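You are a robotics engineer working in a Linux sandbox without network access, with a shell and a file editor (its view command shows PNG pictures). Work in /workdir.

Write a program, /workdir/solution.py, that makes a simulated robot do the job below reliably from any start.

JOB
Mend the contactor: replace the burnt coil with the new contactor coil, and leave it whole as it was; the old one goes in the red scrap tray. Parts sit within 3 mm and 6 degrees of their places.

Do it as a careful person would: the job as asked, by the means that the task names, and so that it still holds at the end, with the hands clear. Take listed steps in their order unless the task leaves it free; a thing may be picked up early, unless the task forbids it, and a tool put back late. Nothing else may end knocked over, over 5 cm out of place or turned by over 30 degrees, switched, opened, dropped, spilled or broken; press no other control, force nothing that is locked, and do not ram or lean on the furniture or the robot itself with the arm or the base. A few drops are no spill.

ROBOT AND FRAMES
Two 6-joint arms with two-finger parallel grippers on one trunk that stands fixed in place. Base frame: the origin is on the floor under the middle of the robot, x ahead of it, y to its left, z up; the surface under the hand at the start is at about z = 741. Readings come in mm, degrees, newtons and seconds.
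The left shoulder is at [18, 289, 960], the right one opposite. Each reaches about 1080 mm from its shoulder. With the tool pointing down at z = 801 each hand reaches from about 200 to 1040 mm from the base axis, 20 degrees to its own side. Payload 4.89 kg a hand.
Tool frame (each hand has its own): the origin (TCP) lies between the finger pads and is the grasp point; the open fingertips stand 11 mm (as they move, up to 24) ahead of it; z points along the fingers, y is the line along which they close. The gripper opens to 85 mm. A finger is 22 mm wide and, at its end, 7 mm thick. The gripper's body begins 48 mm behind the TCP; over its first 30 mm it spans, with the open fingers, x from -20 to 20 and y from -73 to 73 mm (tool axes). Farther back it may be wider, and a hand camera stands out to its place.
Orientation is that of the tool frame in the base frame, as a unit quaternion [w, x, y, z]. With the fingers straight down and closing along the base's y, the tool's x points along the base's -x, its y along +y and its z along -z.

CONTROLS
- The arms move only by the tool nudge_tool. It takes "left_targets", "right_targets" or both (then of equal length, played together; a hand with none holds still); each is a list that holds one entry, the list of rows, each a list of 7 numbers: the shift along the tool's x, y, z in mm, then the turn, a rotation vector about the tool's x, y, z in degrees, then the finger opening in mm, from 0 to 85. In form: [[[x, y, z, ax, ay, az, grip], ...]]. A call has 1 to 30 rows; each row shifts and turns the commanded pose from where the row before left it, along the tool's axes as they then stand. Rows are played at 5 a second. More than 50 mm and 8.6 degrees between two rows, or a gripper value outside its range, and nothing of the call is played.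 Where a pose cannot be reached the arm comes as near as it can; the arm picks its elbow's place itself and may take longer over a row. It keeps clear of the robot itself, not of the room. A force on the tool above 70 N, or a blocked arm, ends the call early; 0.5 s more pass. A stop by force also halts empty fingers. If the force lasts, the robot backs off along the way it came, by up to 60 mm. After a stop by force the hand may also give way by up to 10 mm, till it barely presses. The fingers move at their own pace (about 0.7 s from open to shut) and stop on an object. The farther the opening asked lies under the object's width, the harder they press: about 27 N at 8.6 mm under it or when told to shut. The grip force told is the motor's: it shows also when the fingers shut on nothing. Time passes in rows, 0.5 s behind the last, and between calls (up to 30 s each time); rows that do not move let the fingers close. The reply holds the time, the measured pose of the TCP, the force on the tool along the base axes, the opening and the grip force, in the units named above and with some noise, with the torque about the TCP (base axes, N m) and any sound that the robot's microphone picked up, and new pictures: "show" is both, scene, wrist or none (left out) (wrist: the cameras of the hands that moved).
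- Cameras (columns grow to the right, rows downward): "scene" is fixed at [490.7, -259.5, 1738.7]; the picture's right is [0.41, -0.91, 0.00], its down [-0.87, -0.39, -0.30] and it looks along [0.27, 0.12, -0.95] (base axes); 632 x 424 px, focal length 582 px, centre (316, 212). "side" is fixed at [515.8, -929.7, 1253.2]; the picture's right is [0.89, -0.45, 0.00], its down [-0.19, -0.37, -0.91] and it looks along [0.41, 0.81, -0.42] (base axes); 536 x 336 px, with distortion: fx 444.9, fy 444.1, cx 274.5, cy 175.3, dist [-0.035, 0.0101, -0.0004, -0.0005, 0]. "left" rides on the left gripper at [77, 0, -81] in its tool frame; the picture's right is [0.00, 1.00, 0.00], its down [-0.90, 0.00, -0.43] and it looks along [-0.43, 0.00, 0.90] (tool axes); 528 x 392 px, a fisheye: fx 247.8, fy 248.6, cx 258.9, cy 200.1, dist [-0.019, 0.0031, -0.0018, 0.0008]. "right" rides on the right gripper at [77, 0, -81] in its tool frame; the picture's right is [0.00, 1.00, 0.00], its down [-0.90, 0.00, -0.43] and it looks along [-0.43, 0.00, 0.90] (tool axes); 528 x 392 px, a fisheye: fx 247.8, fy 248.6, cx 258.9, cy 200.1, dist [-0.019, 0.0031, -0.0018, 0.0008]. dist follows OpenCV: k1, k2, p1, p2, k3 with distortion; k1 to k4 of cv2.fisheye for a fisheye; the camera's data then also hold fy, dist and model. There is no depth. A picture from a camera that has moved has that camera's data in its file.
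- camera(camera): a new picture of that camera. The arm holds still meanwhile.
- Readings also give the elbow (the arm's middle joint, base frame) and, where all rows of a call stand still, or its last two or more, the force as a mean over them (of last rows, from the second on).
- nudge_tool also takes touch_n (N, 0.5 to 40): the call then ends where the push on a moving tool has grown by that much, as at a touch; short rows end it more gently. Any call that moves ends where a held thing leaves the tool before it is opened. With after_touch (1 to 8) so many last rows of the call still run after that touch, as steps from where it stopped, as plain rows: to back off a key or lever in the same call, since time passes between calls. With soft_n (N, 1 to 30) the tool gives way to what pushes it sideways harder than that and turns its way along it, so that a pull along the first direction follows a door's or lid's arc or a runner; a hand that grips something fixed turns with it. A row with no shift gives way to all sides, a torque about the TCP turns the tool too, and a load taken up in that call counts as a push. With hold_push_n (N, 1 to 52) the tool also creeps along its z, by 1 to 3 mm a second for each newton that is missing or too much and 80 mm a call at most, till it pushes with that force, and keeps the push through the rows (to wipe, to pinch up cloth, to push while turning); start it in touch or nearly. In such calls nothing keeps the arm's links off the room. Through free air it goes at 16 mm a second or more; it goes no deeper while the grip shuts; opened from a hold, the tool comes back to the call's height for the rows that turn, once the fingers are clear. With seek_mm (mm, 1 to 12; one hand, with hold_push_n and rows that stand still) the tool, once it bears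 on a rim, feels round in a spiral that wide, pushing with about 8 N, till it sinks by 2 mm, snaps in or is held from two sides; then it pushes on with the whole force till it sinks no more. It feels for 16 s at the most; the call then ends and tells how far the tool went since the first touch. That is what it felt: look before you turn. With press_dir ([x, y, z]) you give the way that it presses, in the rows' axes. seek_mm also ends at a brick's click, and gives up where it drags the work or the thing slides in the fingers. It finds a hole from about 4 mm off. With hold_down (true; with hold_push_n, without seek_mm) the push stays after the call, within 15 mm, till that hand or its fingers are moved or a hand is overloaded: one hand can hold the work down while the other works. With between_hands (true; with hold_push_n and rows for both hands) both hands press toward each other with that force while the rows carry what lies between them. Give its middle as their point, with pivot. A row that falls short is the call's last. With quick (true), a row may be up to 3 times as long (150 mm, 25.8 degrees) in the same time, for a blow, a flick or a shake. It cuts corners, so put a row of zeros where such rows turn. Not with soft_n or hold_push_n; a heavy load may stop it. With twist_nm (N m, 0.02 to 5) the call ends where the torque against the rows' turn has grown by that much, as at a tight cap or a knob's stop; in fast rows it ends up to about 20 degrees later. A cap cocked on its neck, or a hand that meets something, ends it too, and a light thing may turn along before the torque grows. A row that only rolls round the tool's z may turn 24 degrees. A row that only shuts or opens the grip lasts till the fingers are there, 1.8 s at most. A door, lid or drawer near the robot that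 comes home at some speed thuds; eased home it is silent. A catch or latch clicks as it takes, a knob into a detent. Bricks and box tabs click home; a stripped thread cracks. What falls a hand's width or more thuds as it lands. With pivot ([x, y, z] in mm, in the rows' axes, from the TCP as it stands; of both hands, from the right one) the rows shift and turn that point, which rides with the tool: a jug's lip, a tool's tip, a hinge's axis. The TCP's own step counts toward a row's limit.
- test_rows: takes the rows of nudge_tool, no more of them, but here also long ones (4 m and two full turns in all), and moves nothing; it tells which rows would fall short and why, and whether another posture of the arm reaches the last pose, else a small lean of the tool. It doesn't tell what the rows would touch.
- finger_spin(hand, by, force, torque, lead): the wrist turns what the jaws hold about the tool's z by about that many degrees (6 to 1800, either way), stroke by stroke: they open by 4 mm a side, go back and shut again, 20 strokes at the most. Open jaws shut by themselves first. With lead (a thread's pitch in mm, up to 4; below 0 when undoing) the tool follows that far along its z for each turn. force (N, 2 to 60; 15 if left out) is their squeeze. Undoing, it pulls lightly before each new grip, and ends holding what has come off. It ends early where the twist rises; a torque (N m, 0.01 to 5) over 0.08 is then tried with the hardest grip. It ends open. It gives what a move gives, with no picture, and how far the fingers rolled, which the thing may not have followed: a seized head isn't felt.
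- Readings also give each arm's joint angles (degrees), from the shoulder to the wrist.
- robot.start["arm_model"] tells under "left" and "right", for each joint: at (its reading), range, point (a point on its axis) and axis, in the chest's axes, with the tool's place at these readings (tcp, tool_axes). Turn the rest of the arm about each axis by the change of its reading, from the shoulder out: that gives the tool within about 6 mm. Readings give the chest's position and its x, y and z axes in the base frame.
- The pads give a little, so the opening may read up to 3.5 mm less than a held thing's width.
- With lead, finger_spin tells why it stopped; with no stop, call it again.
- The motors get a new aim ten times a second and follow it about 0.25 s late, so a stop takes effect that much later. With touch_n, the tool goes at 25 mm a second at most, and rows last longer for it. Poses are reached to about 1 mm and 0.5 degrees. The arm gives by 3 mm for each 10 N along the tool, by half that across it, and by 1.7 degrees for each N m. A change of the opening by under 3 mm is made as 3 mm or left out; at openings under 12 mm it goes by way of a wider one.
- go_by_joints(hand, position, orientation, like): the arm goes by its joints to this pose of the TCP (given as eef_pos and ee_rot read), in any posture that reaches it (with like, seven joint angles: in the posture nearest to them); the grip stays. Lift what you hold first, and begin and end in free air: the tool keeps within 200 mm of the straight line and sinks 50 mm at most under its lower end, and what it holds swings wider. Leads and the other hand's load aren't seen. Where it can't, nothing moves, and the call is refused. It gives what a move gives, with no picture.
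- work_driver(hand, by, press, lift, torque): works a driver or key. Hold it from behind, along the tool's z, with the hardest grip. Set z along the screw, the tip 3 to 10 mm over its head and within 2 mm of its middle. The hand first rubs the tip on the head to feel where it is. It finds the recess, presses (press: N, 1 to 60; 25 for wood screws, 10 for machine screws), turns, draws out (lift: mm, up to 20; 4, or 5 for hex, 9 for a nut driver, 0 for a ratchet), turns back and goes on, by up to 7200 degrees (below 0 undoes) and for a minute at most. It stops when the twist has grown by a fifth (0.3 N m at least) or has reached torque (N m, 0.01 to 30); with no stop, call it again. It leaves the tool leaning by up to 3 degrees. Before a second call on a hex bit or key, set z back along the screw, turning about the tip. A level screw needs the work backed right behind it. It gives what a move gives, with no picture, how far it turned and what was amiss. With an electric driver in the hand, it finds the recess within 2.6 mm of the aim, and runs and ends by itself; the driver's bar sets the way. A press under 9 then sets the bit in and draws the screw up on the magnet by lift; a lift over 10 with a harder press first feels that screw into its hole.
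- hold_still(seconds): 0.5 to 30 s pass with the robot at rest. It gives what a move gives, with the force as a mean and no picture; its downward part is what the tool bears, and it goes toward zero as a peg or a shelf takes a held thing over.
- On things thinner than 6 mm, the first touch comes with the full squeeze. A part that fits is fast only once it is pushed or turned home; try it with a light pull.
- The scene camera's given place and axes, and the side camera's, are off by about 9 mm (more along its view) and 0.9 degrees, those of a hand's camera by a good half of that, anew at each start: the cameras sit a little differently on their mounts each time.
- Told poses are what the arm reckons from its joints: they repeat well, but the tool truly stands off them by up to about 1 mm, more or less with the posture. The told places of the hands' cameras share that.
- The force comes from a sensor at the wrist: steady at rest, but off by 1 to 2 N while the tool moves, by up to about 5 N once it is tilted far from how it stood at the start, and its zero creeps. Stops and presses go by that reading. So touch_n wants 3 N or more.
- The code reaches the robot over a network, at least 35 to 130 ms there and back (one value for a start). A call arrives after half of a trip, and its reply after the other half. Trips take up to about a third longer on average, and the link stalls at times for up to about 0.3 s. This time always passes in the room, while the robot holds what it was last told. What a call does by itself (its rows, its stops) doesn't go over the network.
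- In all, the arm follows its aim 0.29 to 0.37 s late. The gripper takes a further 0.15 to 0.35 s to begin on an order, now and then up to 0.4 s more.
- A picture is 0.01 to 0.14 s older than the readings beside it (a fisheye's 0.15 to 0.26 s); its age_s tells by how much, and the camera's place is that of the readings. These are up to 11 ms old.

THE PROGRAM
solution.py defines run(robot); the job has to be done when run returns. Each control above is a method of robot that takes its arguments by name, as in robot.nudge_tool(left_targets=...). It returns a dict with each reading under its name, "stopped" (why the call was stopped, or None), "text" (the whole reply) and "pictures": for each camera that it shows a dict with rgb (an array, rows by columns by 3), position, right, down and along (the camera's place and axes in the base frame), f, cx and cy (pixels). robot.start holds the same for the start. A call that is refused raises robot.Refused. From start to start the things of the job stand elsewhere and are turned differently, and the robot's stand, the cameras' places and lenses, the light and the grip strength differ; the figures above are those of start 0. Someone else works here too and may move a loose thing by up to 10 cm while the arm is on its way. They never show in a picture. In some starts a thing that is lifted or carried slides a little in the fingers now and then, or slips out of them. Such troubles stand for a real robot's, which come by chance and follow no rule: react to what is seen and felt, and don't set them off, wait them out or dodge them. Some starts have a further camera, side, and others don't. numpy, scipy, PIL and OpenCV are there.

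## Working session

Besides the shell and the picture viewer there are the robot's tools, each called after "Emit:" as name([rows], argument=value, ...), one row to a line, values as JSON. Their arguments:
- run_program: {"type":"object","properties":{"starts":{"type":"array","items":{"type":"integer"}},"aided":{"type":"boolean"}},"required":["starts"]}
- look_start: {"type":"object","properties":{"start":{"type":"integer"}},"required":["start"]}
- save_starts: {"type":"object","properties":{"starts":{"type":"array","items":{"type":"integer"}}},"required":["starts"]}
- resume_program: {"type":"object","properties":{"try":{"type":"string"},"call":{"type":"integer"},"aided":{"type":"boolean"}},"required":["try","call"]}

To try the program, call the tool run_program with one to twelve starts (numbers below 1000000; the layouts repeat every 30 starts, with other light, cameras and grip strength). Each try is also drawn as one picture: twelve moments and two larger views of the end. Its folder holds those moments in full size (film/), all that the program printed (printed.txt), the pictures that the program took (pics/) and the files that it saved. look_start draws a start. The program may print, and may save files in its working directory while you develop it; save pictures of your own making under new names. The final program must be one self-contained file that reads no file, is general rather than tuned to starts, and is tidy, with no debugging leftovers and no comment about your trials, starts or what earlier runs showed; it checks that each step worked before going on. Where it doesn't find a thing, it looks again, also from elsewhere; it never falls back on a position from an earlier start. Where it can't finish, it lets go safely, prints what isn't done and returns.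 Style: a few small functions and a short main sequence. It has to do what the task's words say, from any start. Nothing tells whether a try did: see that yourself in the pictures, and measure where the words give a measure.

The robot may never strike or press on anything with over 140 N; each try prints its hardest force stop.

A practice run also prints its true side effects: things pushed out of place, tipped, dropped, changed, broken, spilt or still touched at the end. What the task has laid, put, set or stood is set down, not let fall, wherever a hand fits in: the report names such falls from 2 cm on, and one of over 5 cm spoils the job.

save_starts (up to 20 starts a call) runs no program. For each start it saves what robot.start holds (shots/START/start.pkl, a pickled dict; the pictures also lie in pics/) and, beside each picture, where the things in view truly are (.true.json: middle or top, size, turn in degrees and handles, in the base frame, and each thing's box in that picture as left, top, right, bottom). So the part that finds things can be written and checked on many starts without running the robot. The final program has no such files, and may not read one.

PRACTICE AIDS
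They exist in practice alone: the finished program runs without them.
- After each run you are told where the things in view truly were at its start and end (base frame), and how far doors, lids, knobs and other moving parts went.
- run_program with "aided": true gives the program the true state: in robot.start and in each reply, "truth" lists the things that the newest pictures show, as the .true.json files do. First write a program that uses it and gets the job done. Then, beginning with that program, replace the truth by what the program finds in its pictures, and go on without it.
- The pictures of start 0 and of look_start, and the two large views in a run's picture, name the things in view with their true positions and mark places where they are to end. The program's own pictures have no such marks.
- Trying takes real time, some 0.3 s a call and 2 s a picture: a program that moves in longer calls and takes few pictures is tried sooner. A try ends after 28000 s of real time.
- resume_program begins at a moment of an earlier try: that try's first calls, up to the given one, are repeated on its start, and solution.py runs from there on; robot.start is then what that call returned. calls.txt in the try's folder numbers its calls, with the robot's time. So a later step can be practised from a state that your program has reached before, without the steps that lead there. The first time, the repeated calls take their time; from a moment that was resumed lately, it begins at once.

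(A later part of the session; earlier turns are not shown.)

```bash
cd /workdir && cat dev/build.sh && dev/build.sh final && wc -l solution.py && sed -n 1,420p solution.py
```

```text
#!/bin/bash
# build.sh [final]: concatenates the halves; without "final" appends the dev wrapper
cd /workdir
cat dev/p1_vision.py dev/p2_robot.py > dev/sol.py
if [ "$1" = final ]; then cp dev/sol.py solution.py; else cat dev/sol.py dev/p3_dev.py > solution.py; fi
python3 -m py_compile solution.py
1156 solution.py
"""Mend the contactor: top off, spring off, burnt coil into the scrap tray, then new coil, spring and top on.

Every thing is a small model of painted boxes. It is found in the pictures by its colours and then fitted by its
edges. The working hand's camera is calibrated on the contactor first. Lengths are in mm, angles in degrees, and
poses are 4 x 4 matrices. A thing's own frame stands on the middle of its foot, with its label facing -x.
"""
from contextlib import suppress
from functools import cache
from itertools import islice, product

import cv2
import numpy as np
from numpy.linalg import inv, norm
from scipy import ndimage
from scipy.spatial.transform import Rotation


class Setback(Exception):
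    """A step went wrong and may be tried again."""


class GiveUp(Exception):
    """The job cannot be finished."""


# ---------------------------------------------------------------- geometry

def pose(place=(0, 0, 0), yaw=0, pitch=0, roll=0):
    result = np.eye(4)
    result[:3, :3] = Rotation.from_euler("ZYX", [yaw, pitch, roll], degrees=True).as_matrix()
    result[:3, 3] = place
    return result


def twist(six):
    """The pose of a shift and a rotation vector."""
    result = np.eye(4)
    result[:3, :3] = Rotation.from_rotvec(six[3:], degrees=True).as_matrix()
    result[:3, 3] = six[:3]
    return result


def step_between(a, b):
    """The shift and rotation vector that lead from pose a to pose b, in a's axes."""
    step = inv(a) @ b
    return np.r_[step[:3, 3], Rotation.from_matrix(step[:3, :3]).as_rotvec(degrees=True)]


def apply(frame, points):
    return np.asarray(points) @ frame[:3, :3].T + frame[:3, 3]


def shifted(frame, by):
    result = frame.copy()
    result[:3, 3] += by
    return result


def angle(cosine):
    return np.degrees(np.arccos(np.clip(cosine, -1, 1)))


def yaw_of(frame):
    return np.degrees(np.arctan2(-frame[0, 1], frame[1, 1]))


def grid(centre, radius, step):
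    """The x and y of grid points in a disc."""
    line = np.arange(-(radius // step), radius // step + 1) * step
    offsets = np.stack(np.meshgrid(line, line), -1).reshape(-1, 2)
    return offsets[norm(offsets, axis=1) <= radius] + centre[:2]


def cast(boxes, eye, rays):
    """For each ray from the eye: the multiple of it at which it first meets a box (or inf), and which box."""
    near, far = 0, np.inf
    for axis in range(3):
        a, b = ((boxes[:, end, axis] - eye[axis]) / (rays[:, axis, None] + 1e-12) for end in (0, 1))
        near, far = np.maximum(near, np.minimum(a, b)), np.minimum(far, np.maximum(a, b))
    near = np.where((near > 0) & (near < far), near, np.inf)
    return near.min(1), near.argmin(1)


UP = np.array([0, 0, 1.0])
DOWN = pose(pitch=180)
ANY_SIDE = [pose(), pose(pitch=90), pose(pitch=-90), pose(roll=90), pose(roll=-90), pose(roll=180)]

# How far a fit may shift along and turn about x, y and z.
FLAT = (9, 9, 0, 0, 0, 9)
LEVEL = (9, 9, 9, 0, 0, 9)
FREE = (9, 9, 9, 9, 9, 9)
PINCHED = (1, 0, 9, 0, 1, 0)
FIXED = (0, 0, 0, 0, 0, 0)

# ---------------------------------------------------------------- models

LIGHT, BLACK, BURNT, BLUE, RED, YELLOW, BENCH, COPPER, WIRE = range(9)
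# Ranges of log brightness against the bench, and of log red/green and log blue/green against white.
COLOURS = np.array([[(-0.6, 2.0), (-0.06, 0.05), (-0.20, 0.06)],
                    [(-4.0, -0.35), (-0.06, 0.03), (-0.15, 0.05)],
                    [(-4.0, -0.4), (0.03, 0.25), (-0.30, 0.00)],
                    [(-1.8, 0.6), (-0.80, -0.05), (0.20, 0.90)],
                    [(-1.5, 0.4), (0.35, 1.80), (-0.30, 0.25)],
                    [(-1.2, 1.0), (-0.08, 0.50), (-2.00, -0.35)]])


def box(colour, half_x, half_y, low, high, x=0, y=0):
    return colour, np.array([(x - half_x, y - half_y, low), (x + half_x, y + half_y, high)], float)


def edge_points(corners):
    """Points along a box's edges, each with the edge's direction. A thin box counts as one face."""
    size = corners[1] - corners[0]
    faces = [ends if width > 1.6 else [max(ends, key=abs)] for ends, width in zip(corners.T, size)]
    for axis in np.flatnonzero(size > 4):
        along = np.linspace(*corners[:, axis], int(size[axis] / 3) + 2)[1:-1]
        for point in product(*faces[:axis], along, *faces[axis + 1:]):
            yield point, np.eye(3)[axis]


class Thing:
    """A model with its latest pose. The fingers aim at its axis at the grip height; the TCP stands off from there."""

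    def __init__(self, name, shape, grip=0, stand_off=0):
        self.name, self.grip, self.stand_off = name, grip, stand_off
        self.paint, self.boxes = map(np.array, zip(*shape))
        self.points, self.along = map(np.array, zip(*(edge for b in self.boxes for edge in edge_points(b))))
        self.corners = np.array([corner for b in self.boxes for corner in product(*b.T)])
        self.body = np.vstack([self.points * (share, share, 1) for share in (1, 0.7, 0.4, 0.15)])
        self.middle = np.array([0, 0, self.corners[:, 2].max() / 2])
        self.radius = norm(self.corners - self.middle, axis=1).max()
        self.wiry = WIRE in self.paint
        self.rests = ANY_SIDE[:2] if self.wiry else ANY_SIDE if grip else ANY_SIDE[:1]
        self.freedom = FREE if grip and not self.wiry else FLAT
        self.pose = None

    @property
    def centre(self):
        return apply(self.pose, self.middle)

    def seen_from(self, eye):
        """Which edge points the thing itself does not hide."""
        return cast(self.boxes + [[0.15], [-0.15]], eye, self.points - eye)[0] > 1

    def distance(self, one, other):
        """How far two poses lie apart, on average over the thing's corners."""
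        return norm(apply(one, self.corners) - apply(other, self.corners), axis=1).mean()

    def resting(self, turn, place):
        """The pose in which the thing, so turned, rests with its middle over that place."""
        x, y, _ = apply(turn, self.middle)
        return shifted(turn, np.subtract(place, (x, y, apply(turn, self.corners)[:, 2].min())))

    def nudged(self, start, six, axes):
        """A pose shifted and turned about the thing's middle, along the axes of another pose."""
        pivot = shifted(axes, apply(start, self.middle) - axes[:3, 3])
        return pivot @ twist(six) @ inv(pivot) @ start

    def lookalikes(self, start):
        """The poses that differ from this one by quarter turns about the thing's middle."""
        turns = [pose(self.middle, yaw) @ rest for rest in self.rests for yaw in range(0, 360, 90)]
        return [start] if self.wiry else [start @ turn @ pose(-self.middle) for turn in turns]

    def holds(self, points):
        """Which of the points lie well inside the thing."""
        local = apply(inv(self.pose), points)[:, None]
        return ((local > self.boxes[:, 0] + 2) & (local < self.boxes[:, 1] - 2)).all(2).any(1)


SIDES = (-1, 1)
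SEAT, COLLAR = 24.2, 30  # heights of the coil's and the top's seat on the base, and of the spring's on the coil
BASE = [box(LIGHT, 61.4, 57.4, 2, 3), box(LIGHT, 1, 1, 0, 2), box(LIGHT, 17, 51.3, 3, 10.5),
        box(BLACK, 38, 27.3, 10.5, SEAT), box(BLACK, 5.6, 5.6, SEAT, 48.4),
        *(box(BLACK, 1.4, 24.5, SEAT, 31.3, x=24.6 * i) for i in SIDES),
        *(box(BLACK, 26, 1.4, SEAT, 31.3, y=23.1 * i) for i in SIDES),
        box(LIGHT, 5.7, 38, 3, 3.1, x=-51.6), box(LIGHT, 1.8, 32, 3, 3.2, x=-51.6),
        *(box(LIGHT, 3, 3, 3, 4.5, 53.5 * i, 50 * j) for i in SIDES for j in SIDES)]
TOP = [box(LIGHT, 30.2, 27.9, 0, 52.5), box(LIGHT, 39, 27.9, 52.5, 65), box(LIGHT, 22, 27.9, 65, 77),
       box(BLUE, 5, 7, 77, 78.5), box(BLUE, 0.2, 20.7, 20.7, 40, x=-30.3),
       *(box(YELLOW, 6.5, 6, 64.8, 65.3, 30.6 * i, 18 * j) for i in SIDES for j in (-1, 0, 1)),
       *(box(LIGHT, 8.5, 0.75, 65, 71, 30.5 * i, y) for i in SIDES for y in (-27.1, -9, 9, 27.1))]
COIL = [box(LIGHT, 22, 20, 0, 3), box(COPPER, 20.7, 18.7, 3, 27), box(BLUE, 21, 19, 9, 21.5),
        box(LIGHT, 22, 20, 27, COLLAR), box(LIGHT, 9, 9, COLLAR, 34), box(LIGHT, 0.2, 10.2, 10, 20, x=-21.1),
        box(COPPER, 6.3, 6.3, 33.8, 34.2), box(COPPER, 6.3, 6.3, -0.05, 0.02),
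        *(box(COPPER, 1.8, 2.8, COLLAR, 30.4, 18.3 * i, 15 * i) for i in SIDES)]
BURNT_COIL = [(BURNT, corners) for _, corners in COIL[:-2]] + [(YELLOW, corners) for _, corners in COIL[-2:]]
SPRING = [box(WIRE, 1.1, 1.1, 0, 20, 14 * np.cos(a), 14 * np.sin(a)) for a in np.radians(range(0, 360, 9))]
TRAY = [box(RED, 51, 51, 0, 4), *(box(RED, 1.5, 52, 4, 28, x=53.5 * i) for i in SIDES),
        *(box(RED, 52, 1.5, 4, 28, y=53.5 * i) for i in SIDES)]
CONTACTOR = BASE + [(colour, corners + (0, 0, SEAT)) for colour, corners in TOP]


def gripper_boxes(narrow, wide):
    """The room that the hand takes, in the tool's frame, while its fingers move between two openings."""
    boxes = [[(-20, -45, -80), (20, 45, -48)], [(-42, -42, -300), (42, 42, -80)], [(40, -22, -110), (100, 22, -60)]]
    for half, inner, outer, back, front in ((11, narrow / 2, wide / 2 + 8, -15, 23),
                                            (14, narrow / 2, wide / 2 + 25, -35, -10),
                                            (20, narrow / 2 - 6, wide / 4 + 53, -80, -28)):
        boxes += [[(-half, inner, back), (half, outer, front)], [(-half, -outer, back), (half, -inner, front)]]
    return np.array(boxes, float)


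# ---------------------------------------------------------------- vision

def likenesses(rgb, white):
    """For each paint, a map of how much each pixel looks like it (0 to 1); and the tint of white, found if need be."""
    logs = np.log(cv2.GaussianBlur(rgb, (0, 0), 0.6) + 8)
    tone = np.dstack([logs.mean(2), logs[..., 0] - logs[..., 1], logs[..., 2] - logs[..., 1]])
    lit = tone[tone[..., 0] > 3.8]
    bench = np.median(lit[lit[:, 1] <= np.percentile(lit[:, 1], 15) + 0.1], axis=0)
    if white is None:
        pale = lit[(lit[:, 0] > bench[0]) & (lit[:, 1] > bench[1] + 0.15) & (np.abs(lit[:, 1:]).max(1) < 0.3)]
        white = np.median(pale[:, 1:], axis=0) if len(pale) else np.zeros(2)
    zero = np.r_[bench[0], white]
    green = (bench - zero)[:, None] + [(-1.2, 0.6), (-0.2, 0.05), (-0.08, 0.05)]
    tone = (tone - zero).astype(np.float32)
    misfit = np.array([(((tone - tone.clip(*span.T)) / (0.2, 0.06, 0.06)) ** 2).sum(2) for span in [*COLOURS, green]])
    like = np.exp((misfit.min(0) - misfit) / 2)
    like[BENCH] = np.maximum(like[BENCH], 0.7 * like[YELLOW])
    like[BLUE] = np.maximum(like[BLUE], 0.4 * (1 - like[LIGHT]))
    wire = cv2.morphologyEx(like[LIGHT], cv2.MORPH_CLOSE, np.ones((3, 3)))
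    return np.array([*like, like[[BURNT, RED, YELLOW]].max(0), wire], np.float32), white


def doubled(vectors):
    """Vectors with their angles doubled, so that opposite ones are alike, and their lengths squared."""
    x, y = vectors[..., 0], vectors[..., 1]
    return np.stack([x * x - y * y, 2 * x * y], -1)


def grain(directions, floor):
    """A smooth map of the way that lines run, as doubled vectors: of length one where they are well over the floor."""
    strength = cv2.GaussianBlur((directions ** 2).sum(2), (0, 0), 1.1)
    return cv2.GaussianBlur(doubled(directions), (0, 0), 1.1) / (strength[..., None] + floor)


def sample(image, pixels, way=cv2.INTER_LINEAR):
    return cv2.remap(image, np.ascontiguousarray(pixels, np.float32), None, way)


class View:
    """A picture with its camera. The hand, if the camera rides on one, gives the mount's correction."""

    def __init__(self, picture, hand=None):
        self.hand = hand
        self.fingers = [(gripper_boxes(hand.width, hand.width), hand.pose)] if hand else []
        self.told = np.eye(4)
        self.told[:3] = np.array([picture[key] for key in ("right", "down", "along", "position")]).T
        self.focal = np.array([picture["f"], picture.get("fy") or picture["f"]])
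        self.middle = np.array([picture["cx"], picture["cy"]])
        self.fisheye = picture.get("model") == "fisheye"
        self.bend = [*picture.get("dist", [])[:4 if self.fisheye else 2][::-1], 1]
        rgb = np.asarray(picture["rgb"], np.float32)
        self.size = np.array(rgb.shape[1::-1])
        self.image = cv2.GaussianBlur(np.sqrt(rgb + 4), (0, 0), 0.7)
        self.like, self.white = likenesses(rgb, hand and hand.white)
        self.depth = self.gain = self.lines = None

    @property
    def pose(self):
        return self.told @ self.hand.mount if self.hand else self.told

    def spread(self, off_axis):
        radius = off_axis if self.fisheye else np.tan(np.minimum(off_axis, 1))
        return radius * np.polyval(self.bend, radius ** 2)

    def project(self, points):
        """The pixels of points given in the camera's frame."""
        across = np.hypot(points[..., 0], points[..., 1]) + 1e-9
        scale = self.spread(np.arctan2(across, points[..., 2])) / across
        return np.clip(points[..., :2] * scale[..., None] * self.focal + self.middle, 0, self.size - 1)

    def rays(self):
        flat = (np.dstack(np.meshgrid(*map(np.arange, self.size))) - self.middle) / self.focal
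        radius = norm(flat, axis=2) + 1e-9
        table = np.linspace(0, 1.5 if self.fisheye else 1, 300)
        off_axis = np.interp(radius, self.spread(table), table)
        return np.dstack([flat * (np.sin(off_axis) / radius)[..., None], np.cos(off_axis)])

    def draw(self, known, rays):
        """The depth and the paint that the known things and the hand should give each pixel."""
        depth, paint = np.full(rays.shape[:2], 1e4, np.float32), np.full(rays.shape[:2], BENCH)
        for thing in known:
            camera, centre = inv(thing.pose) @ self.pose, apply(inv(self.pose), thing.centre)
            near = centre @ centre - (rays @ centre) ** 2 < thing.radius ** 2
            far, which = cast(thing.boxes, camera[:3, 3], rays[near] @ camera[:3, :3].T)
            paint[near] = np.where(far < depth[near], thing.paint[which], paint[near])
            depth[near] = np.minimum(far, depth[near])
        for boxes, tool in self.fingers:
            camera, some = inv(tool) @ self.pose, rays[1::3, 1::3]
            far, _ = cast(boxes, camera[:3, 3], some.reshape(-1, 3) @ camera[:3, :3].T)
            far = np.minimum(far, 1e4).reshape(some.shape[:2]).astype(np.float32)
            far = cv2.resize(far, tuple(self.size), interpolation=cv2.INTER_NEAREST)
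            paint, depth = np.where(far < depth, BLACK, paint), np.minimum(far, depth)
        depth[rays[..., 2] < 0.52] = depth[[0, -1]] = depth[:, [0, -1]] = 0
        return depth, paint

    def new_lines(self, known):
        """The grain of the picture, without the lines that are edges of the known things."""
        edges = np.zeros((*self.depth.shape, 2), np.float32)
        for thing in known:
            relative = inv(self.pose) @ thing.pose
            (pixels,), (shown,) = self.shows(apply(relative, thing.points)[None])
            along = self.project(apply(relative, thing.points + thing.along)) - pixels
            edges[tuple(np.rint(pixels[shown]).astype(int).T[::-1])] = along[shown]
        down, right = np.gradient(self.image.mean(2))
        lines = grain(np.dstack([down, -right]), 0.015)
        return lines * (1 - np.clip(1.5 * (lines * grain(edges, 0.01)).sum(2, keepdims=True), 0, 1))

    def expect(self, known, cluttered=None):
        """Work out for each pixel and paint what a further thing would explain there. Clutter is left out of it."""
        rays = self.rays()
        self.depth, paint = self.draw(known, rays)
        clear = np.ones(paint.shape, bool)
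        if cluttered:
            crossings = cluttered(self.pose, rays) & (paint == BENCH) & (self.like[BENCH] < 0.9)
            clear = ~ndimage.maximum_filter(ndimage.binary_propagation(crossings[0], mask=crossings.any(0)), 5)
        self.lines = self.new_lines(known) * clear[..., None]
        explained = np.take_along_axis(self.like, paint[None], 0)[0]
        gains = self.like - explained - 0.15
        gains[WIRE] = (gains[WIRE] + explained * norm(self.lines, axis=2)) / 2
        self.gain = np.vstack([*gains * clear, (explained - 1) / 2 * clear])

    def shows(self, points):
        """The pixels of points in the camera's frame, and whether nothing known hides them."""
        pixels = self.project(points)
        return pixels, sample(self.depth, pixels, cv2.INTER_NEAREST) > norm(points, axis=-1) - 4

    def colour_scores(self, thing, start, shifts, fineness):
        """How much better the picture is explained with the thing in that pose, for each shift of it."""
        eye = apply(inv(start), self.pose[:3, 3])
        rays = thing.middle - eye
        rays = rays + grid([0, 0], 1.2, 1.2 / fineness) @ np.linalg.svd(rays[None])[2][1:] * thing.radius
        far, which = cast(thing.boxes, eye, rays)
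        hit = np.isfinite(far)
        points, relative = eye + rays * np.where(hit, far, 1)[:, None], inv(self.pose) @ start
        shifts = (shifts @ self.pose[:3, :3])[:, None]
        pixels, shown = self.shows(apply(relative, points) + shifts)
        layers = np.where(hit, thing.paint[which], len(self.like))
        gains = sample(self.gain, pixels + np.outer(layers, (0, self.size[1])))
        if thing.wiry:
            along = self.project(apply(relative, points + np.cross(points, UP) / 20) + shifts) - pixels
            agreement = (sample(self.lines, pixels) * doubled(along)).sum(2) / ((along ** 2).sum(2) + 1e-6)
            gains += np.where(hit, agreement, -0.5 * np.maximum(agreement, 0))
        return 3 * (gains * shown).mean(1)

    def match_edges(self, thing, relative, reach):
        """The thing's visible edge points; for each the nearest edge's pixel, its normal and a weight."""
        seen = thing.seen_from(inv(relative)[:3, 3]) & self.shows(apply(relative, thing.points)[None])[1][0]
        seen[0] = True
        points = thing.points[seen]
        pixels = self.project(apply(relative, points))
        along = self.project(apply(relative, points + thing.along[seen])) - pixels
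        along /= norm(along, axis=1, keepdims=True) + 1e-9
        normal, steps = along[:, ::-1] * (1, -1), np.arange(-reach - 1, reach + 1.1, 0.5)
        profile = sum(sample(self.image, (pixels + k * along)[:, None] + steps[:, None] * normal[:, None],
                             cv2.INTER_CUBIC) for k in (-1, 0, 1)) / 3
        slope, steps = norm(profile[:, 2:] - profile[:, :-2], axis=2), steps[2:-2]
        before, here, after = slope[:, :-2], slope[:, 1:-1], slope[:, 2:]
        merit = ((here > before) & (here >= after)) * np.sqrt(here) * np.exp(-(steps / reach) ** 2)
        best = np.arange(len(points)), merit.argmax(1)
        offset = steps[best[1]] + np.clip((before - after)[best] / (before + after - 2 * here - 1e-6)[best], -1, 1) / 4
        weight = np.clip((here[best] - 0.15) / 0.5, 0, 1) * (merit[best] > 0)
        return points, pixels + offset[:, None] * normal, normal, weight


def colour_scores(thing, views, start, shifts=np.zeros((1, 3)), fineness=30):
    return sum(view.colour_scores(thing, start, shifts, fineness) for view in views) / len(views)


def scan(thing, views, places, count):
    """For each of the likeliest few spots among the places, the likeliest poses of the thing resting there."""
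    middle = places.mean(0)
    starts = [thing.resting(pose(yaw=yaw) @ rest, middle) for rest in thing.rests
              for yaw in ([0] if thing.wiry and rest[2, 2] > 0.9 else range(0, 360, 24))]
    shifts = places - middle
    shifts = shifts[np.argsort(-colour_scores(thing, views, starts[0], shifts, 9))[:800]]
    scores = np.array([colour_scores(thing, views, start, shifts, 9) for start in starts])
    for _ in range(count):
        near = norm(shifts - shifts[scores.max(0).argmax()], axis=1) < 1.2 * thing.radius
        best = np.argsort(-scores[:, near].max(1))[:4]
        yield [shifted(starts[k], shifts[near][scores[k, near].argmax()]) for k in best]
        scores[:, near] = -9


def fit_colours(thing, views, start, freedom, axes):
    """Climb from a pose to the one nearby whose colours fit best."""
    shifts = np.array(list(product(*[(0, -1, 1) if free > 1 else (0,) for free in freedom[:3]]))) @ axes[:3, :3].T
    spins = [k for k in range(3) if freedom[3 + k] > 1 and not (thing.wiry and abs(axes[:3, k] @ start[:3, 2]) > 0.9)]
    turns = [np.zeros(6)] + [sign * np.eye(6)[3 + k] for k in spins for sign in SIDES]
    for step in (4, 4, 3, 2, 2, 1) + (2, 1, 1, 0.5, 0.25) * thing.wiry:
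        fineness = 24 if thing.wiry and step <= 1 else 14
        start = shifted(start, step * shifts[colour_scores(thing, views, start, step * shifts, fineness).argmax()])
        start = max((thing.nudged(start, 2.5 * step * turn, axes) for turn in turns),
                    key=lambda turned: colour_scores(thing, views, turned, fineness=fineness)[0])
    return start


def fit_edges(thing, views, start, freedom, axes=np.eye(4), reaches=(6, 4, 3, 2, 2), mount=FIXED):
    """Fit a pose to the edges. Gives the pose, the share of edges that were found and the mount's correction."""
    freedom = np.array([*freedom, *mount], float)
    basis = np.diag(freedom)[freedom > 0]

    def relatives(values):
        place = thing.nudged(start, values[:6], axes)
        return [inv(view.pose @ twist(values[6:])) @ place for view in views]

    def misses(values):
        return np.concatenate([((view.project(apply(relative, points)) - pixels) * normal).sum(1) for
                               view, relative, (points, pixels, normal, _) in zip(views, relatives(values), matches)])

    state = np.zeros(len(basis))
    for reach in reaches:
        matches = [view.match_edges(thing, each, reach) for view, each in zip(views, relatives(state @ basis))]
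        weight, miss = np.concatenate([match[3] for match in matches]), misses(state @ basis)
        slopes = np.array([(misses(state @ basis + 1e-3 * row) - miss) / 1e-3 for row in basis])
        for _ in range(5):
            weighted = slopes * weight / (1 + (5 * miss / reach) ** 2)
            change = -np.linalg.solve(weighted @ slopes.T + 3 * np.eye(len(state)), weighted @ miss + 3 * state)
            state, miss = state + change, miss + change @ slopes
```

```bash
cd /workdir && sed -n 420,800p solution.py
```

```text
            state, miss = state + change, miss + change @ slopes
    values = state @ basis
    support = (weight * np.exp(-miss ** 2)).sum() / (0.7 * len(miss) + 0.1 * len(thing.points) * len(views))
    return thing.nudged(start, values[:6], axes), support, twist(values[6:])


def best_fit(thing, views, starts, freedom, axes=np.eye(4)):
    """The best pose that any of the starts leads to, with its merit (about 1 for a clear match)."""
    def best_of(guesses):
        fits = [(each, 0) if thing.wiry else fit_edges(thing, views, each, freedom, axes)[:2] for each in guesses]
        share = 1.05 if thing.wiry else 0.5
        return max(((each, support + share * colour_scores(thing, views, each)[0]) for each, support in fits),
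                   key=lambda fit: fit[1])

    found, _ = best_of(starts + [fit_colours(thing, views, start, freedom, axes) for start in starts])
    return best_of([found] + [shifted(found, 3 * i * axes[:3, k]) for k in range(3) if freedom[k] > 1 for i in SIDES])


def right_way_round(thing, views, found):
    """The pose, or its half turn if that clearly has the label where the pictures show it."""
    turned = found @ pose(yaw=180)
    better = colour_scores(thing, views, turned, fineness=60) - colour_scores(thing, views, found, fineness=60)
    return turned if better[0] > 0.01 else found


# ---------------------------------------------------------------- the hand

WIDEST, SLACK = 85, 18  # the gripper's full opening, and how much wider than a part it opens as a rule
PARTED = "left the tool"  # the robot's words when the fingers part from what they held or pressed on


class Hand:
    """One arm with its gripper and camera. The load is the part that it holds, at the pose `hold` in the tool."""

    def __init__(self, robot, side):
        self.robot, self.side, self.sign = robot, side, 1 if side == "left" else -1
        self.shoulder = np.add(robot.start["chest position"], (60, 420 * self.sign, 0))
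        self.mount, self.opening, self.slack, self.heard = np.eye(4), WIDEST, SLACK, ""
        self.white = self.load = self.hold = None
        self.read(robot.start)
        self.camera = inv(self.pose) @ View(robot.start["pictures"][side]).told

    def read(self, reply):
        self.pose = pose(reply[f"{self.side}_eef_pos"])
        self.pose[:3, :3] = Rotation.from_quat(np.roll(reply[f"{self.side}_ee_rot"], -1)).as_matrix()
        self.width = reply[f"{self.side}_grip_width"]
        if self.load:
            self.load.pose = self.pose @ self.hold

    def targets(self, steps):
        return {f"{self.side}_targets": [[[*map(float, step), float(self.opening)] for step in steps]]}

    def play(self, steps, **options):
        """Play steps as rows and tell why they were stopped, if they were. Raises a setback if the load is lost."""
        for first in range(0, len(steps), 30):
            reply = self.robot.nudge_tool(**self.targets(steps[first:first + 30]), **options)
            stop = str(reply["stopped"] or "")
            self.read(reply)
            self.heard += "".join(line for line in reply["text"].splitlines() if "heard" in line)
            if self.load and (self.width < self.opening + 5 or PARTED in stop):
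                lost, self.load = self.load, None
                raise Setback(f"the {lost.name} slipped out")
            if stop:
                return stop
        return ""

    def wrist(self, tool):
        """For a pose of the tool: the arm's heading and the places of the wrist's three joints, from the tool back."""
        last = apply(tool, -242 * UP)
        x, y, _ = last - self.shoulder
        heading = np.arctan2(y, x) + self.sign * np.arcsin(min(1, 134 / np.hypot(x, y)))
        across = np.array([-np.sin(heading), np.cos(heading), 0])
        out = np.cross(tool[:3, 2], across)
        middle = last - 100 * out / norm(out)
        return np.degrees(heading), np.array([last, middle, middle - 134 * self.sign * across])

    def stretch(self, tool):
        return norm(self.wrist(tool)[1][2] - self.shoulder)

    def reaches(self, tool):
        """Whether the arm is long enough for a pose, and its wrist can roll that far and keeps off the robot."""
        joints = self.wrist(tool)[1]
        return (self.stretch(tool) < 806 and angle((joints[1] - joints[0]) @ tool[:3, 0] / 100) < 165
                and min(*joints[:, 0], *norm((joints - self.shoulder)[:, :2], axis=1)) > 190)

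    def body(self, tool, narrow, wide):
        """Points on the gripper and the wrist for a pose of the tool, with the fingers between two openings."""
        disc = grid((0, 0), 70, 14)
        underside = np.c_[disc, -np.sqrt(70 ** 2 - (disc ** 2).sum(1))]
        return np.vstack([apply(tool, gripper_points(narrow, wide)), *(self.wrist(tool)[1][:, None] + underside)])

    def way(self, start, goal, step):
        """Poses along the straight way, drawn in where the arm is too short, turning the way the wrist allows."""
        ends = []
        for tool in (start, goal):
            yaw, pitch, roll = Rotation.from_matrix((tool @ DOWN)[:3, :3]).as_euler("ZYX", degrees=True)
            heading = self.wrist(tool)[0]
            ends.append(np.r_[tool[:3, 3], heading + (yaw - heading + 180) % 360 - 180, pitch, roll])
        change = ends[1] - ends[0]
        count = int(max(norm(change[:3]) / step, np.abs(change[3:]).sum() / 7.5)) + 1
        poses = [start]
        for values in np.linspace(*ends, count + 1)[1:]:
            tool = pose(values[:3], *values[3:]) @ DOWN
            while self.stretch(tool) > 812:
                tool[:2, 3] += 0.002 * (self.shoulder - tool[:3, 3])[:2]
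            poses.append(tool)
        return poses

    def can_pass(self, goals):
        """Ask the robot whether the arm could go straight through these poses."""
        poses = [self.pose]
        for goal in goals:
            poses += self.way(poses[-1], goal, 50)[1:]
        poses = [poses[round(k)] for k in np.linspace(0, len(poses) - 1, min(len(poses), 31))]
        return "fall short" not in self.robot.test_rows(**self.targets(map(step_between, poses, poses[1:])))["text"]

    def move(self, goal, step=30, touch=None):
        """Go straight to a pose. With a touch force, stop at it and tell so; without, a stop is a setback."""
        for _ in range(3):
            poses = self.way(self.pose, goal, step)
            steps = list(map(step_between, poses, poses[1:]))
            stop = self.play(steps, touch_n=touch) if touch else self.play(steps + [np.zeros(6)] * 2)
            if PARTED not in stop:
                break
        if not touch and (stop or norm((poses[-1] - self.pose)[:3, 3]) > 10):
            raise Setback("the hand did not get where it was sent")
        return bool(stop)

    def settle(self, goal):
        """Go to a pose and correct what the arm misses it by."""
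        self.move(goal, 12)
        for _ in range(4):
            miss = (self.pose - goal)[:3, 3]
            if norm(miss[:2]) > 0.45:
                self.move(shifted(goal, 0.4 * miss))

    def open(self, opening):
        self.opening = min(opening, WIDEST)
        self.play([np.zeros(6)] * 3)

    def picture(self):
        return View(self.robot.camera(camera=self.side)["pictures"][self.side], self)


@cache
def gripper_points(narrow, wide):
    return Thing("hand", [(BLACK, corners) for corners in gripper_boxes(narrow, min(wide, WIDEST))]).points


# ---------------------------------------------------------------- the bench

CELL = 3
CELLS = np.moveaxis(np.mgrid[150:1350:CELL, -1000:1000:CELL], 0, 2)
ROUGH_LEVEL = 741
SURE_MATCH, CLEAR_MATCH, FAINT_MATCH = 0.7, 0.55, 0.3


def cells_of(points):
    index = np.rint((np.asarray(points)[..., :2] - CELLS[0, 0]) / CELL).astype(int)
    return tuple(np.moveaxis(np.clip(index, 0, np.subtract(CELLS.shape[:2], 1)), -1, 0))


def grown(values, steps):
    return ndimage.maximum_filter(values, 2 * steps + 1)


def mounds(mask):
    """Heights that rise steeply from the outlines of a mask of cells."""
    return mask * np.clip(2.2 * CELL * ndimage.distance_transform_edt(mask), 70, 270)


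class Bench:
    """What is known of the bench: its level, the things of the job, where it is bare and how high the rest stands."""

    def __init__(self, robot):
        self.robot, self.level = robot, ROUGH_LEVEL
        self.hands = [Hand(robot, side) for side in ("left", "right")]
        self.hand = self.hands[0]
        self.base, self.tray = Thing("contactor base", BASE), Thing("scrap tray", TRAY)
        self.top, self.spring = Thing("contactor top", TOP, 58, 3), Thing("return spring", SPRING, 13, 13)
        self.coil, self.burnt = Thing("new coil", COIL, 15, 19), Thing("burnt coil", BURNT_COIL, 15, 19)
        self.votes = self.clutter = self.heights = self.room = None
        self.assume_contactor(None, [])

    def known(self, but=None):
        things = self.base, self.tray, self.top, self.spring, self.coil, self.burnt
        return [thing for thing in things if thing is not but and thing.pose is not None]

    def assume_contactor(self, base, views):
        """Begin the map afresh, with the closed contactor in that pose, if any."""
        for part, height in ((self.base, 0), (self.top, SEAT), (self.burnt, SEAT), (self.spring, SEAT + COLLAR)):
            part.pose = None if base is None else shifted(base, height * UP)
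        for view in views:
            view.expect(self.known())
        self.votes, self.clutter = np.zeros(CELLS.shape[:2]), np.ones(CELLS.shape[:2])
        self.note_bare(views)
        self.explain(self.known())
        self.chart()

    def choose_hand(self, point):
        """Work with the hand that is nearer to the point. The other one waits in front of its shoulder."""
        self.hand, idle = sorted(self.hands, key=lambda hand: norm(point - hand.shoulder))
        idle.move(pose(idle.shoulder + (370, 60 * idle.sign, 120)) @ DOWN)

    def note_bare(self, views):
        """Let each view vote on the cells: for those where it shows the bare bench, against the others."""
        points = np.dstack([CELLS, np.full(CELLS.shape[:2], self.level)])
        for view in views:
            pixels, shown = view.shows(apply(inv(view.pose), points))
            green = cv2.erode(view.like[BENCH] - view.like[[LIGHT, BLACK, YELLOW]].max(0), np.ones((3, 3)))
            self.votes += shown * np.where(sample(green, pixels) > 0.8, 3, -1)

    def relief(self, things):
        """How high the things stand over each cell."""
        heights = np.zeros(self.votes.shape)
        for thing in things:
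            near, eye = norm(CELLS - thing.centre[:2], axis=2) < thing.radius, thing.centre + 1e4 * UP
            rays = np.c_[CELLS[near], np.full(near.sum(), self.level)] - eye
            far, _ = cast(thing.boxes, apply(inv(thing.pose), eye), rays @ thing.pose[:3, :3])
            heights[near] = np.maximum(heights[near], (1 - far) * (eye[2] - self.level))
        return grown(heights, 1)

    def explain(self, things):
        """Take things that have been found for the first time out of the clutter."""
        self.clutter[grown(self.relief(things), 2) > 0] = 0

    def chart(self, but=None):
        """Map heights over the bench. Clutter is what has never been seen bare; before the front edge it is floor."""
        heights = self.relief(self.known(but))
        self.votes[(grown(heights, 2) > 0) & (self.clutter == 0)] = 100
        covered = (self.votes <= 0) & grown(~grown(self.votes > 0, 3), 6)
        inward = CELLS @ (self.base.pose[:2, 0] if self.known() else (0, 0))
        floor = inward < inward[~covered].min(initial=inward.max())
        self.clutter = mounds(covered & (self.clutter > 0))
        self.heights = np.max([heights, grown(mounds(covered & ~floor), 2), floor], axis=0)
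        self.room = CELL * ndimage.distance_transform_edt(~covered)

    def cluttered(self, camera, rays):
        """For each of several heights from the bench upward: which of a camera's rays are over clutter there."""
        rays = rays @ camera[:3, :3].T
        rays /= np.minimum(rays[..., 2:], -0.05)
        return np.array([self.clutter[cells_of(camera[:3, 3] + rays * (self.level + height - camera[2, 3]))] > 0
                         for height in range(0, 81, 10)])

    def clearance(self, points):
        return (points[:, 2] - self.level - self.heights[cells_of(points)]).min()

    def shortfall(self, tool, margin):
        """How much higher the hand, with its load, has to be to clear all that is under it by the margin."""
        hand = self.hand
        points = hand.body(tool, 0, round(max(hand.width, hand.opening)))
        if hand.load:
            points = np.vstack([points, apply(tool @ hand.hold, hand.load.body)])
        return margin - self.clearance(points)

    def above(self, tool, margin=15):
        """The pose raised clear, along the finger pads' planes."""
        self.chart(self.hand.load)
        upward = UP - tool[2, 1] * tool[:3, 1]
        return shifted(tool, max(0, self.shortfall(tool, margin)) * upward / upward[2])

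    def route(self, goal):
        """The poses that lead to a goal in free air, as high as the things on the way require."""
        start = self.hand.pose
        height = max(tool[2, 3] + self.shortfall(tool, 15) for tool in self.hand.way(start, goal, 8))
        return [shifted(end, (height - end[2, 3]) * UP) for end in (start, goal) if height > end[2, 3] + 3] + [goal]

    def travel(self, goal):
        self.chart(self.hand.load)
        for tool in self.route(goal):
            self.hand.move(tool, 14 if self.hand.load else 30)

    def look_at(self, point, distance, turn, pitch=-10):
        """A picture of a point, from as near the asked distance, turn and pitch as the arm and the room allow."""
        hand = self.hand
        self.chart(hand.load)
        heading = hand.wrist(pose(point) @ DOWN)[0]
        turn += yaw_of(self.base.pose) - heading if self.known() else 0
        leans = (0, -10, 10, -20, -30, -40, 20)
        for farther, share, lean in [*product(range(0, 201, 40), (1, 0.7), leans),
                                     *product(range(0, 321, 40), [0.3], leans)]:
            tool = pose(point, heading, lean) @ pose(yaw=share * turn, pitch=pitch) @ DOWN
            tool = tool @ pose(-apply(hand.camera, (distance + farther) * UP))
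            if hand.reaches(tool) and self.shortfall(tool, 20) < 0 and hand.can_pass(self.route(tool)):
                self.travel(tool)
                return hand.picture()
        raise Setback("there is no place to look from")

    def look_twice(self, thing, point, distance):
        """Two pictures of a point from different sides, prepared for finding the thing."""
        views = [self.look_at(point, distance, turn) for turn in (-32, 32)]
        for view in views:
            view.expect(self.known(thing), None if thing.pose is None else self.cluttered)
        self.note_bare(views)
        return views


# ---------------------------------------------------------------- finding things

def places_round(bench, point, radius, step):
    cells = grid(point, radius, step)
    return np.c_[cells, np.full(len(cells), bench.level)]


def overviews(bench):
    """The scene camera's picture, then pictures by the hands' cameras all along the bench."""
    yield View(bench.robot.start["pictures"]["scene"])
    for y in (-250, 250, -550, 550):
        spot = np.array([780, y, bench.level])
        bench.choose_hand(spot)
        yield bench.look_at(spot, 450, 0, -15)


def sight(bench, whole, view):
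    """Whether the view shows the contactor anywhere in reach. Notes its pose, with the label toward the robot."""
    view.expect([])
    places = places_round(bench, (0, 0), 1150, 12)
    places = places[view.shows(apply(inv(view.pose), places)[None])[1][0]]
    guesses = [each for poses in scan(whole, [view], places, 8) for each in whole.lookalikes(poses[0])]
    found, _ = best_fit(whole, [view], guesses, FLAT)
    sight_line = found[:3, 3] - view.pose[:3, 3]
    found, merit = best_fit(whole, [view], [shifted(found, k * sight_line / sight_line[2]) for k in (-12, 0, 12)], FLAT)
    whole.pose = found if found[:2, 0] @ found[:2, 3] > 0 else found @ pose(yaw=180)
    return merit > CLEAR_MATCH


def calibrate(bench, whole):
    """Look at the contactor from all round and fit it together with the camera's mount. Tells if that worked."""
    bench.choose_hand(whole.centre)
    views = [bench.look_at(whole.centre + whole.middle, 330, 0)]
    if not sight(bench, whole, views[0]):
        return False
    bench.assume_contactor(whole.pose, views)
    for turn, pitch in ((-70, -15), (0, -25), (70, -15), (0, 0)):
        views.append(bench.look_at(whole.centre + whole.middle, 200, turn, pitch))
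    for view in views:
        view.expect([])
    starts = [fit_colours(whole, views, shifted(whole.pose, height * UP), LEVEL, np.eye(4)) for height in (-10, 10)]
    starts += [shifted(starts[0], 6 * i * axis) for axis in np.eye(3) for i in SIDES]
    fits = [fit_edges(whole, views, start, LEVEL, reaches=(12, 12, 9, 9, 7, 5, 4, 3, 2, 2), mount=(9, 9, 9, 1, 1, 1))
            for start in starts]
    found, support, mount = max(fits, key=lambda fit: fit[1])
    if support < CLEAR_MATCH:
        bench.assume_contactor(None, [])
        return False
    bench.hand.mount, bench.level = mount, found[2, 3]
    bench.hand.white = np.median([view.white for view in views], axis=0)
    bench.assume_contactor(right_way_round(whole, views[2:3], found), views)
    return True


def find_contactor(bench):
    whole = Thing("contactor", CONTACTOR)
    if not any(sight(bench, whole, view) and calibrate(bench, whole) for view in overviews(bench)):
        raise GiveUp("the contactor was not found")


def match(bench, thing, views, starts, freedom):
    """The best fit and its merit. The spring shows only faintly on a pale coil, so a fit on its seat counts more."""
    found, merit = best_fit(thing, views, starts, freedom)
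    on_seat = norm(found[:3, 3] - apply(bench.base.pose, (SEAT + COLLAR) * UP)) < 10
    return found, merit + 0.22 * (thing.wiry and on_seat)


def levelled(bench, thing, views, found):
    """A fitted pose, set exactly level and on its support if it very nearly is so.

    The coil looks much the same either way up, but upside down it stands higher, on its collar.
    """
    def gap(place):
        foot = apply(place, thing.corners)[:, 2].min() - bench.level
        return min((level - foot for level in (ground, SEAT, SEAT + COLLAR)), key=abs)

    upward = max((found[:3, :3] @ rest[2, :3] for rest in thing.rests), key=lambda axis: axis[2])
    if angle(upward[2]) > 4:
        return found
    found = thing.nudged(found, np.r_[0, 0, 0, np.degrees(np.cross(upward, UP))], np.eye(4))
    ground = bench.relief(bench.known(thing))[cells_of(apply(found, thing.body))].min()
    overturned = found @ pose(COLLAR * UP, roll=180)
    if thing is bench.coil and abs(gap(overturned)) < abs(gap(found)) - 0.1:
        found = overturned
```

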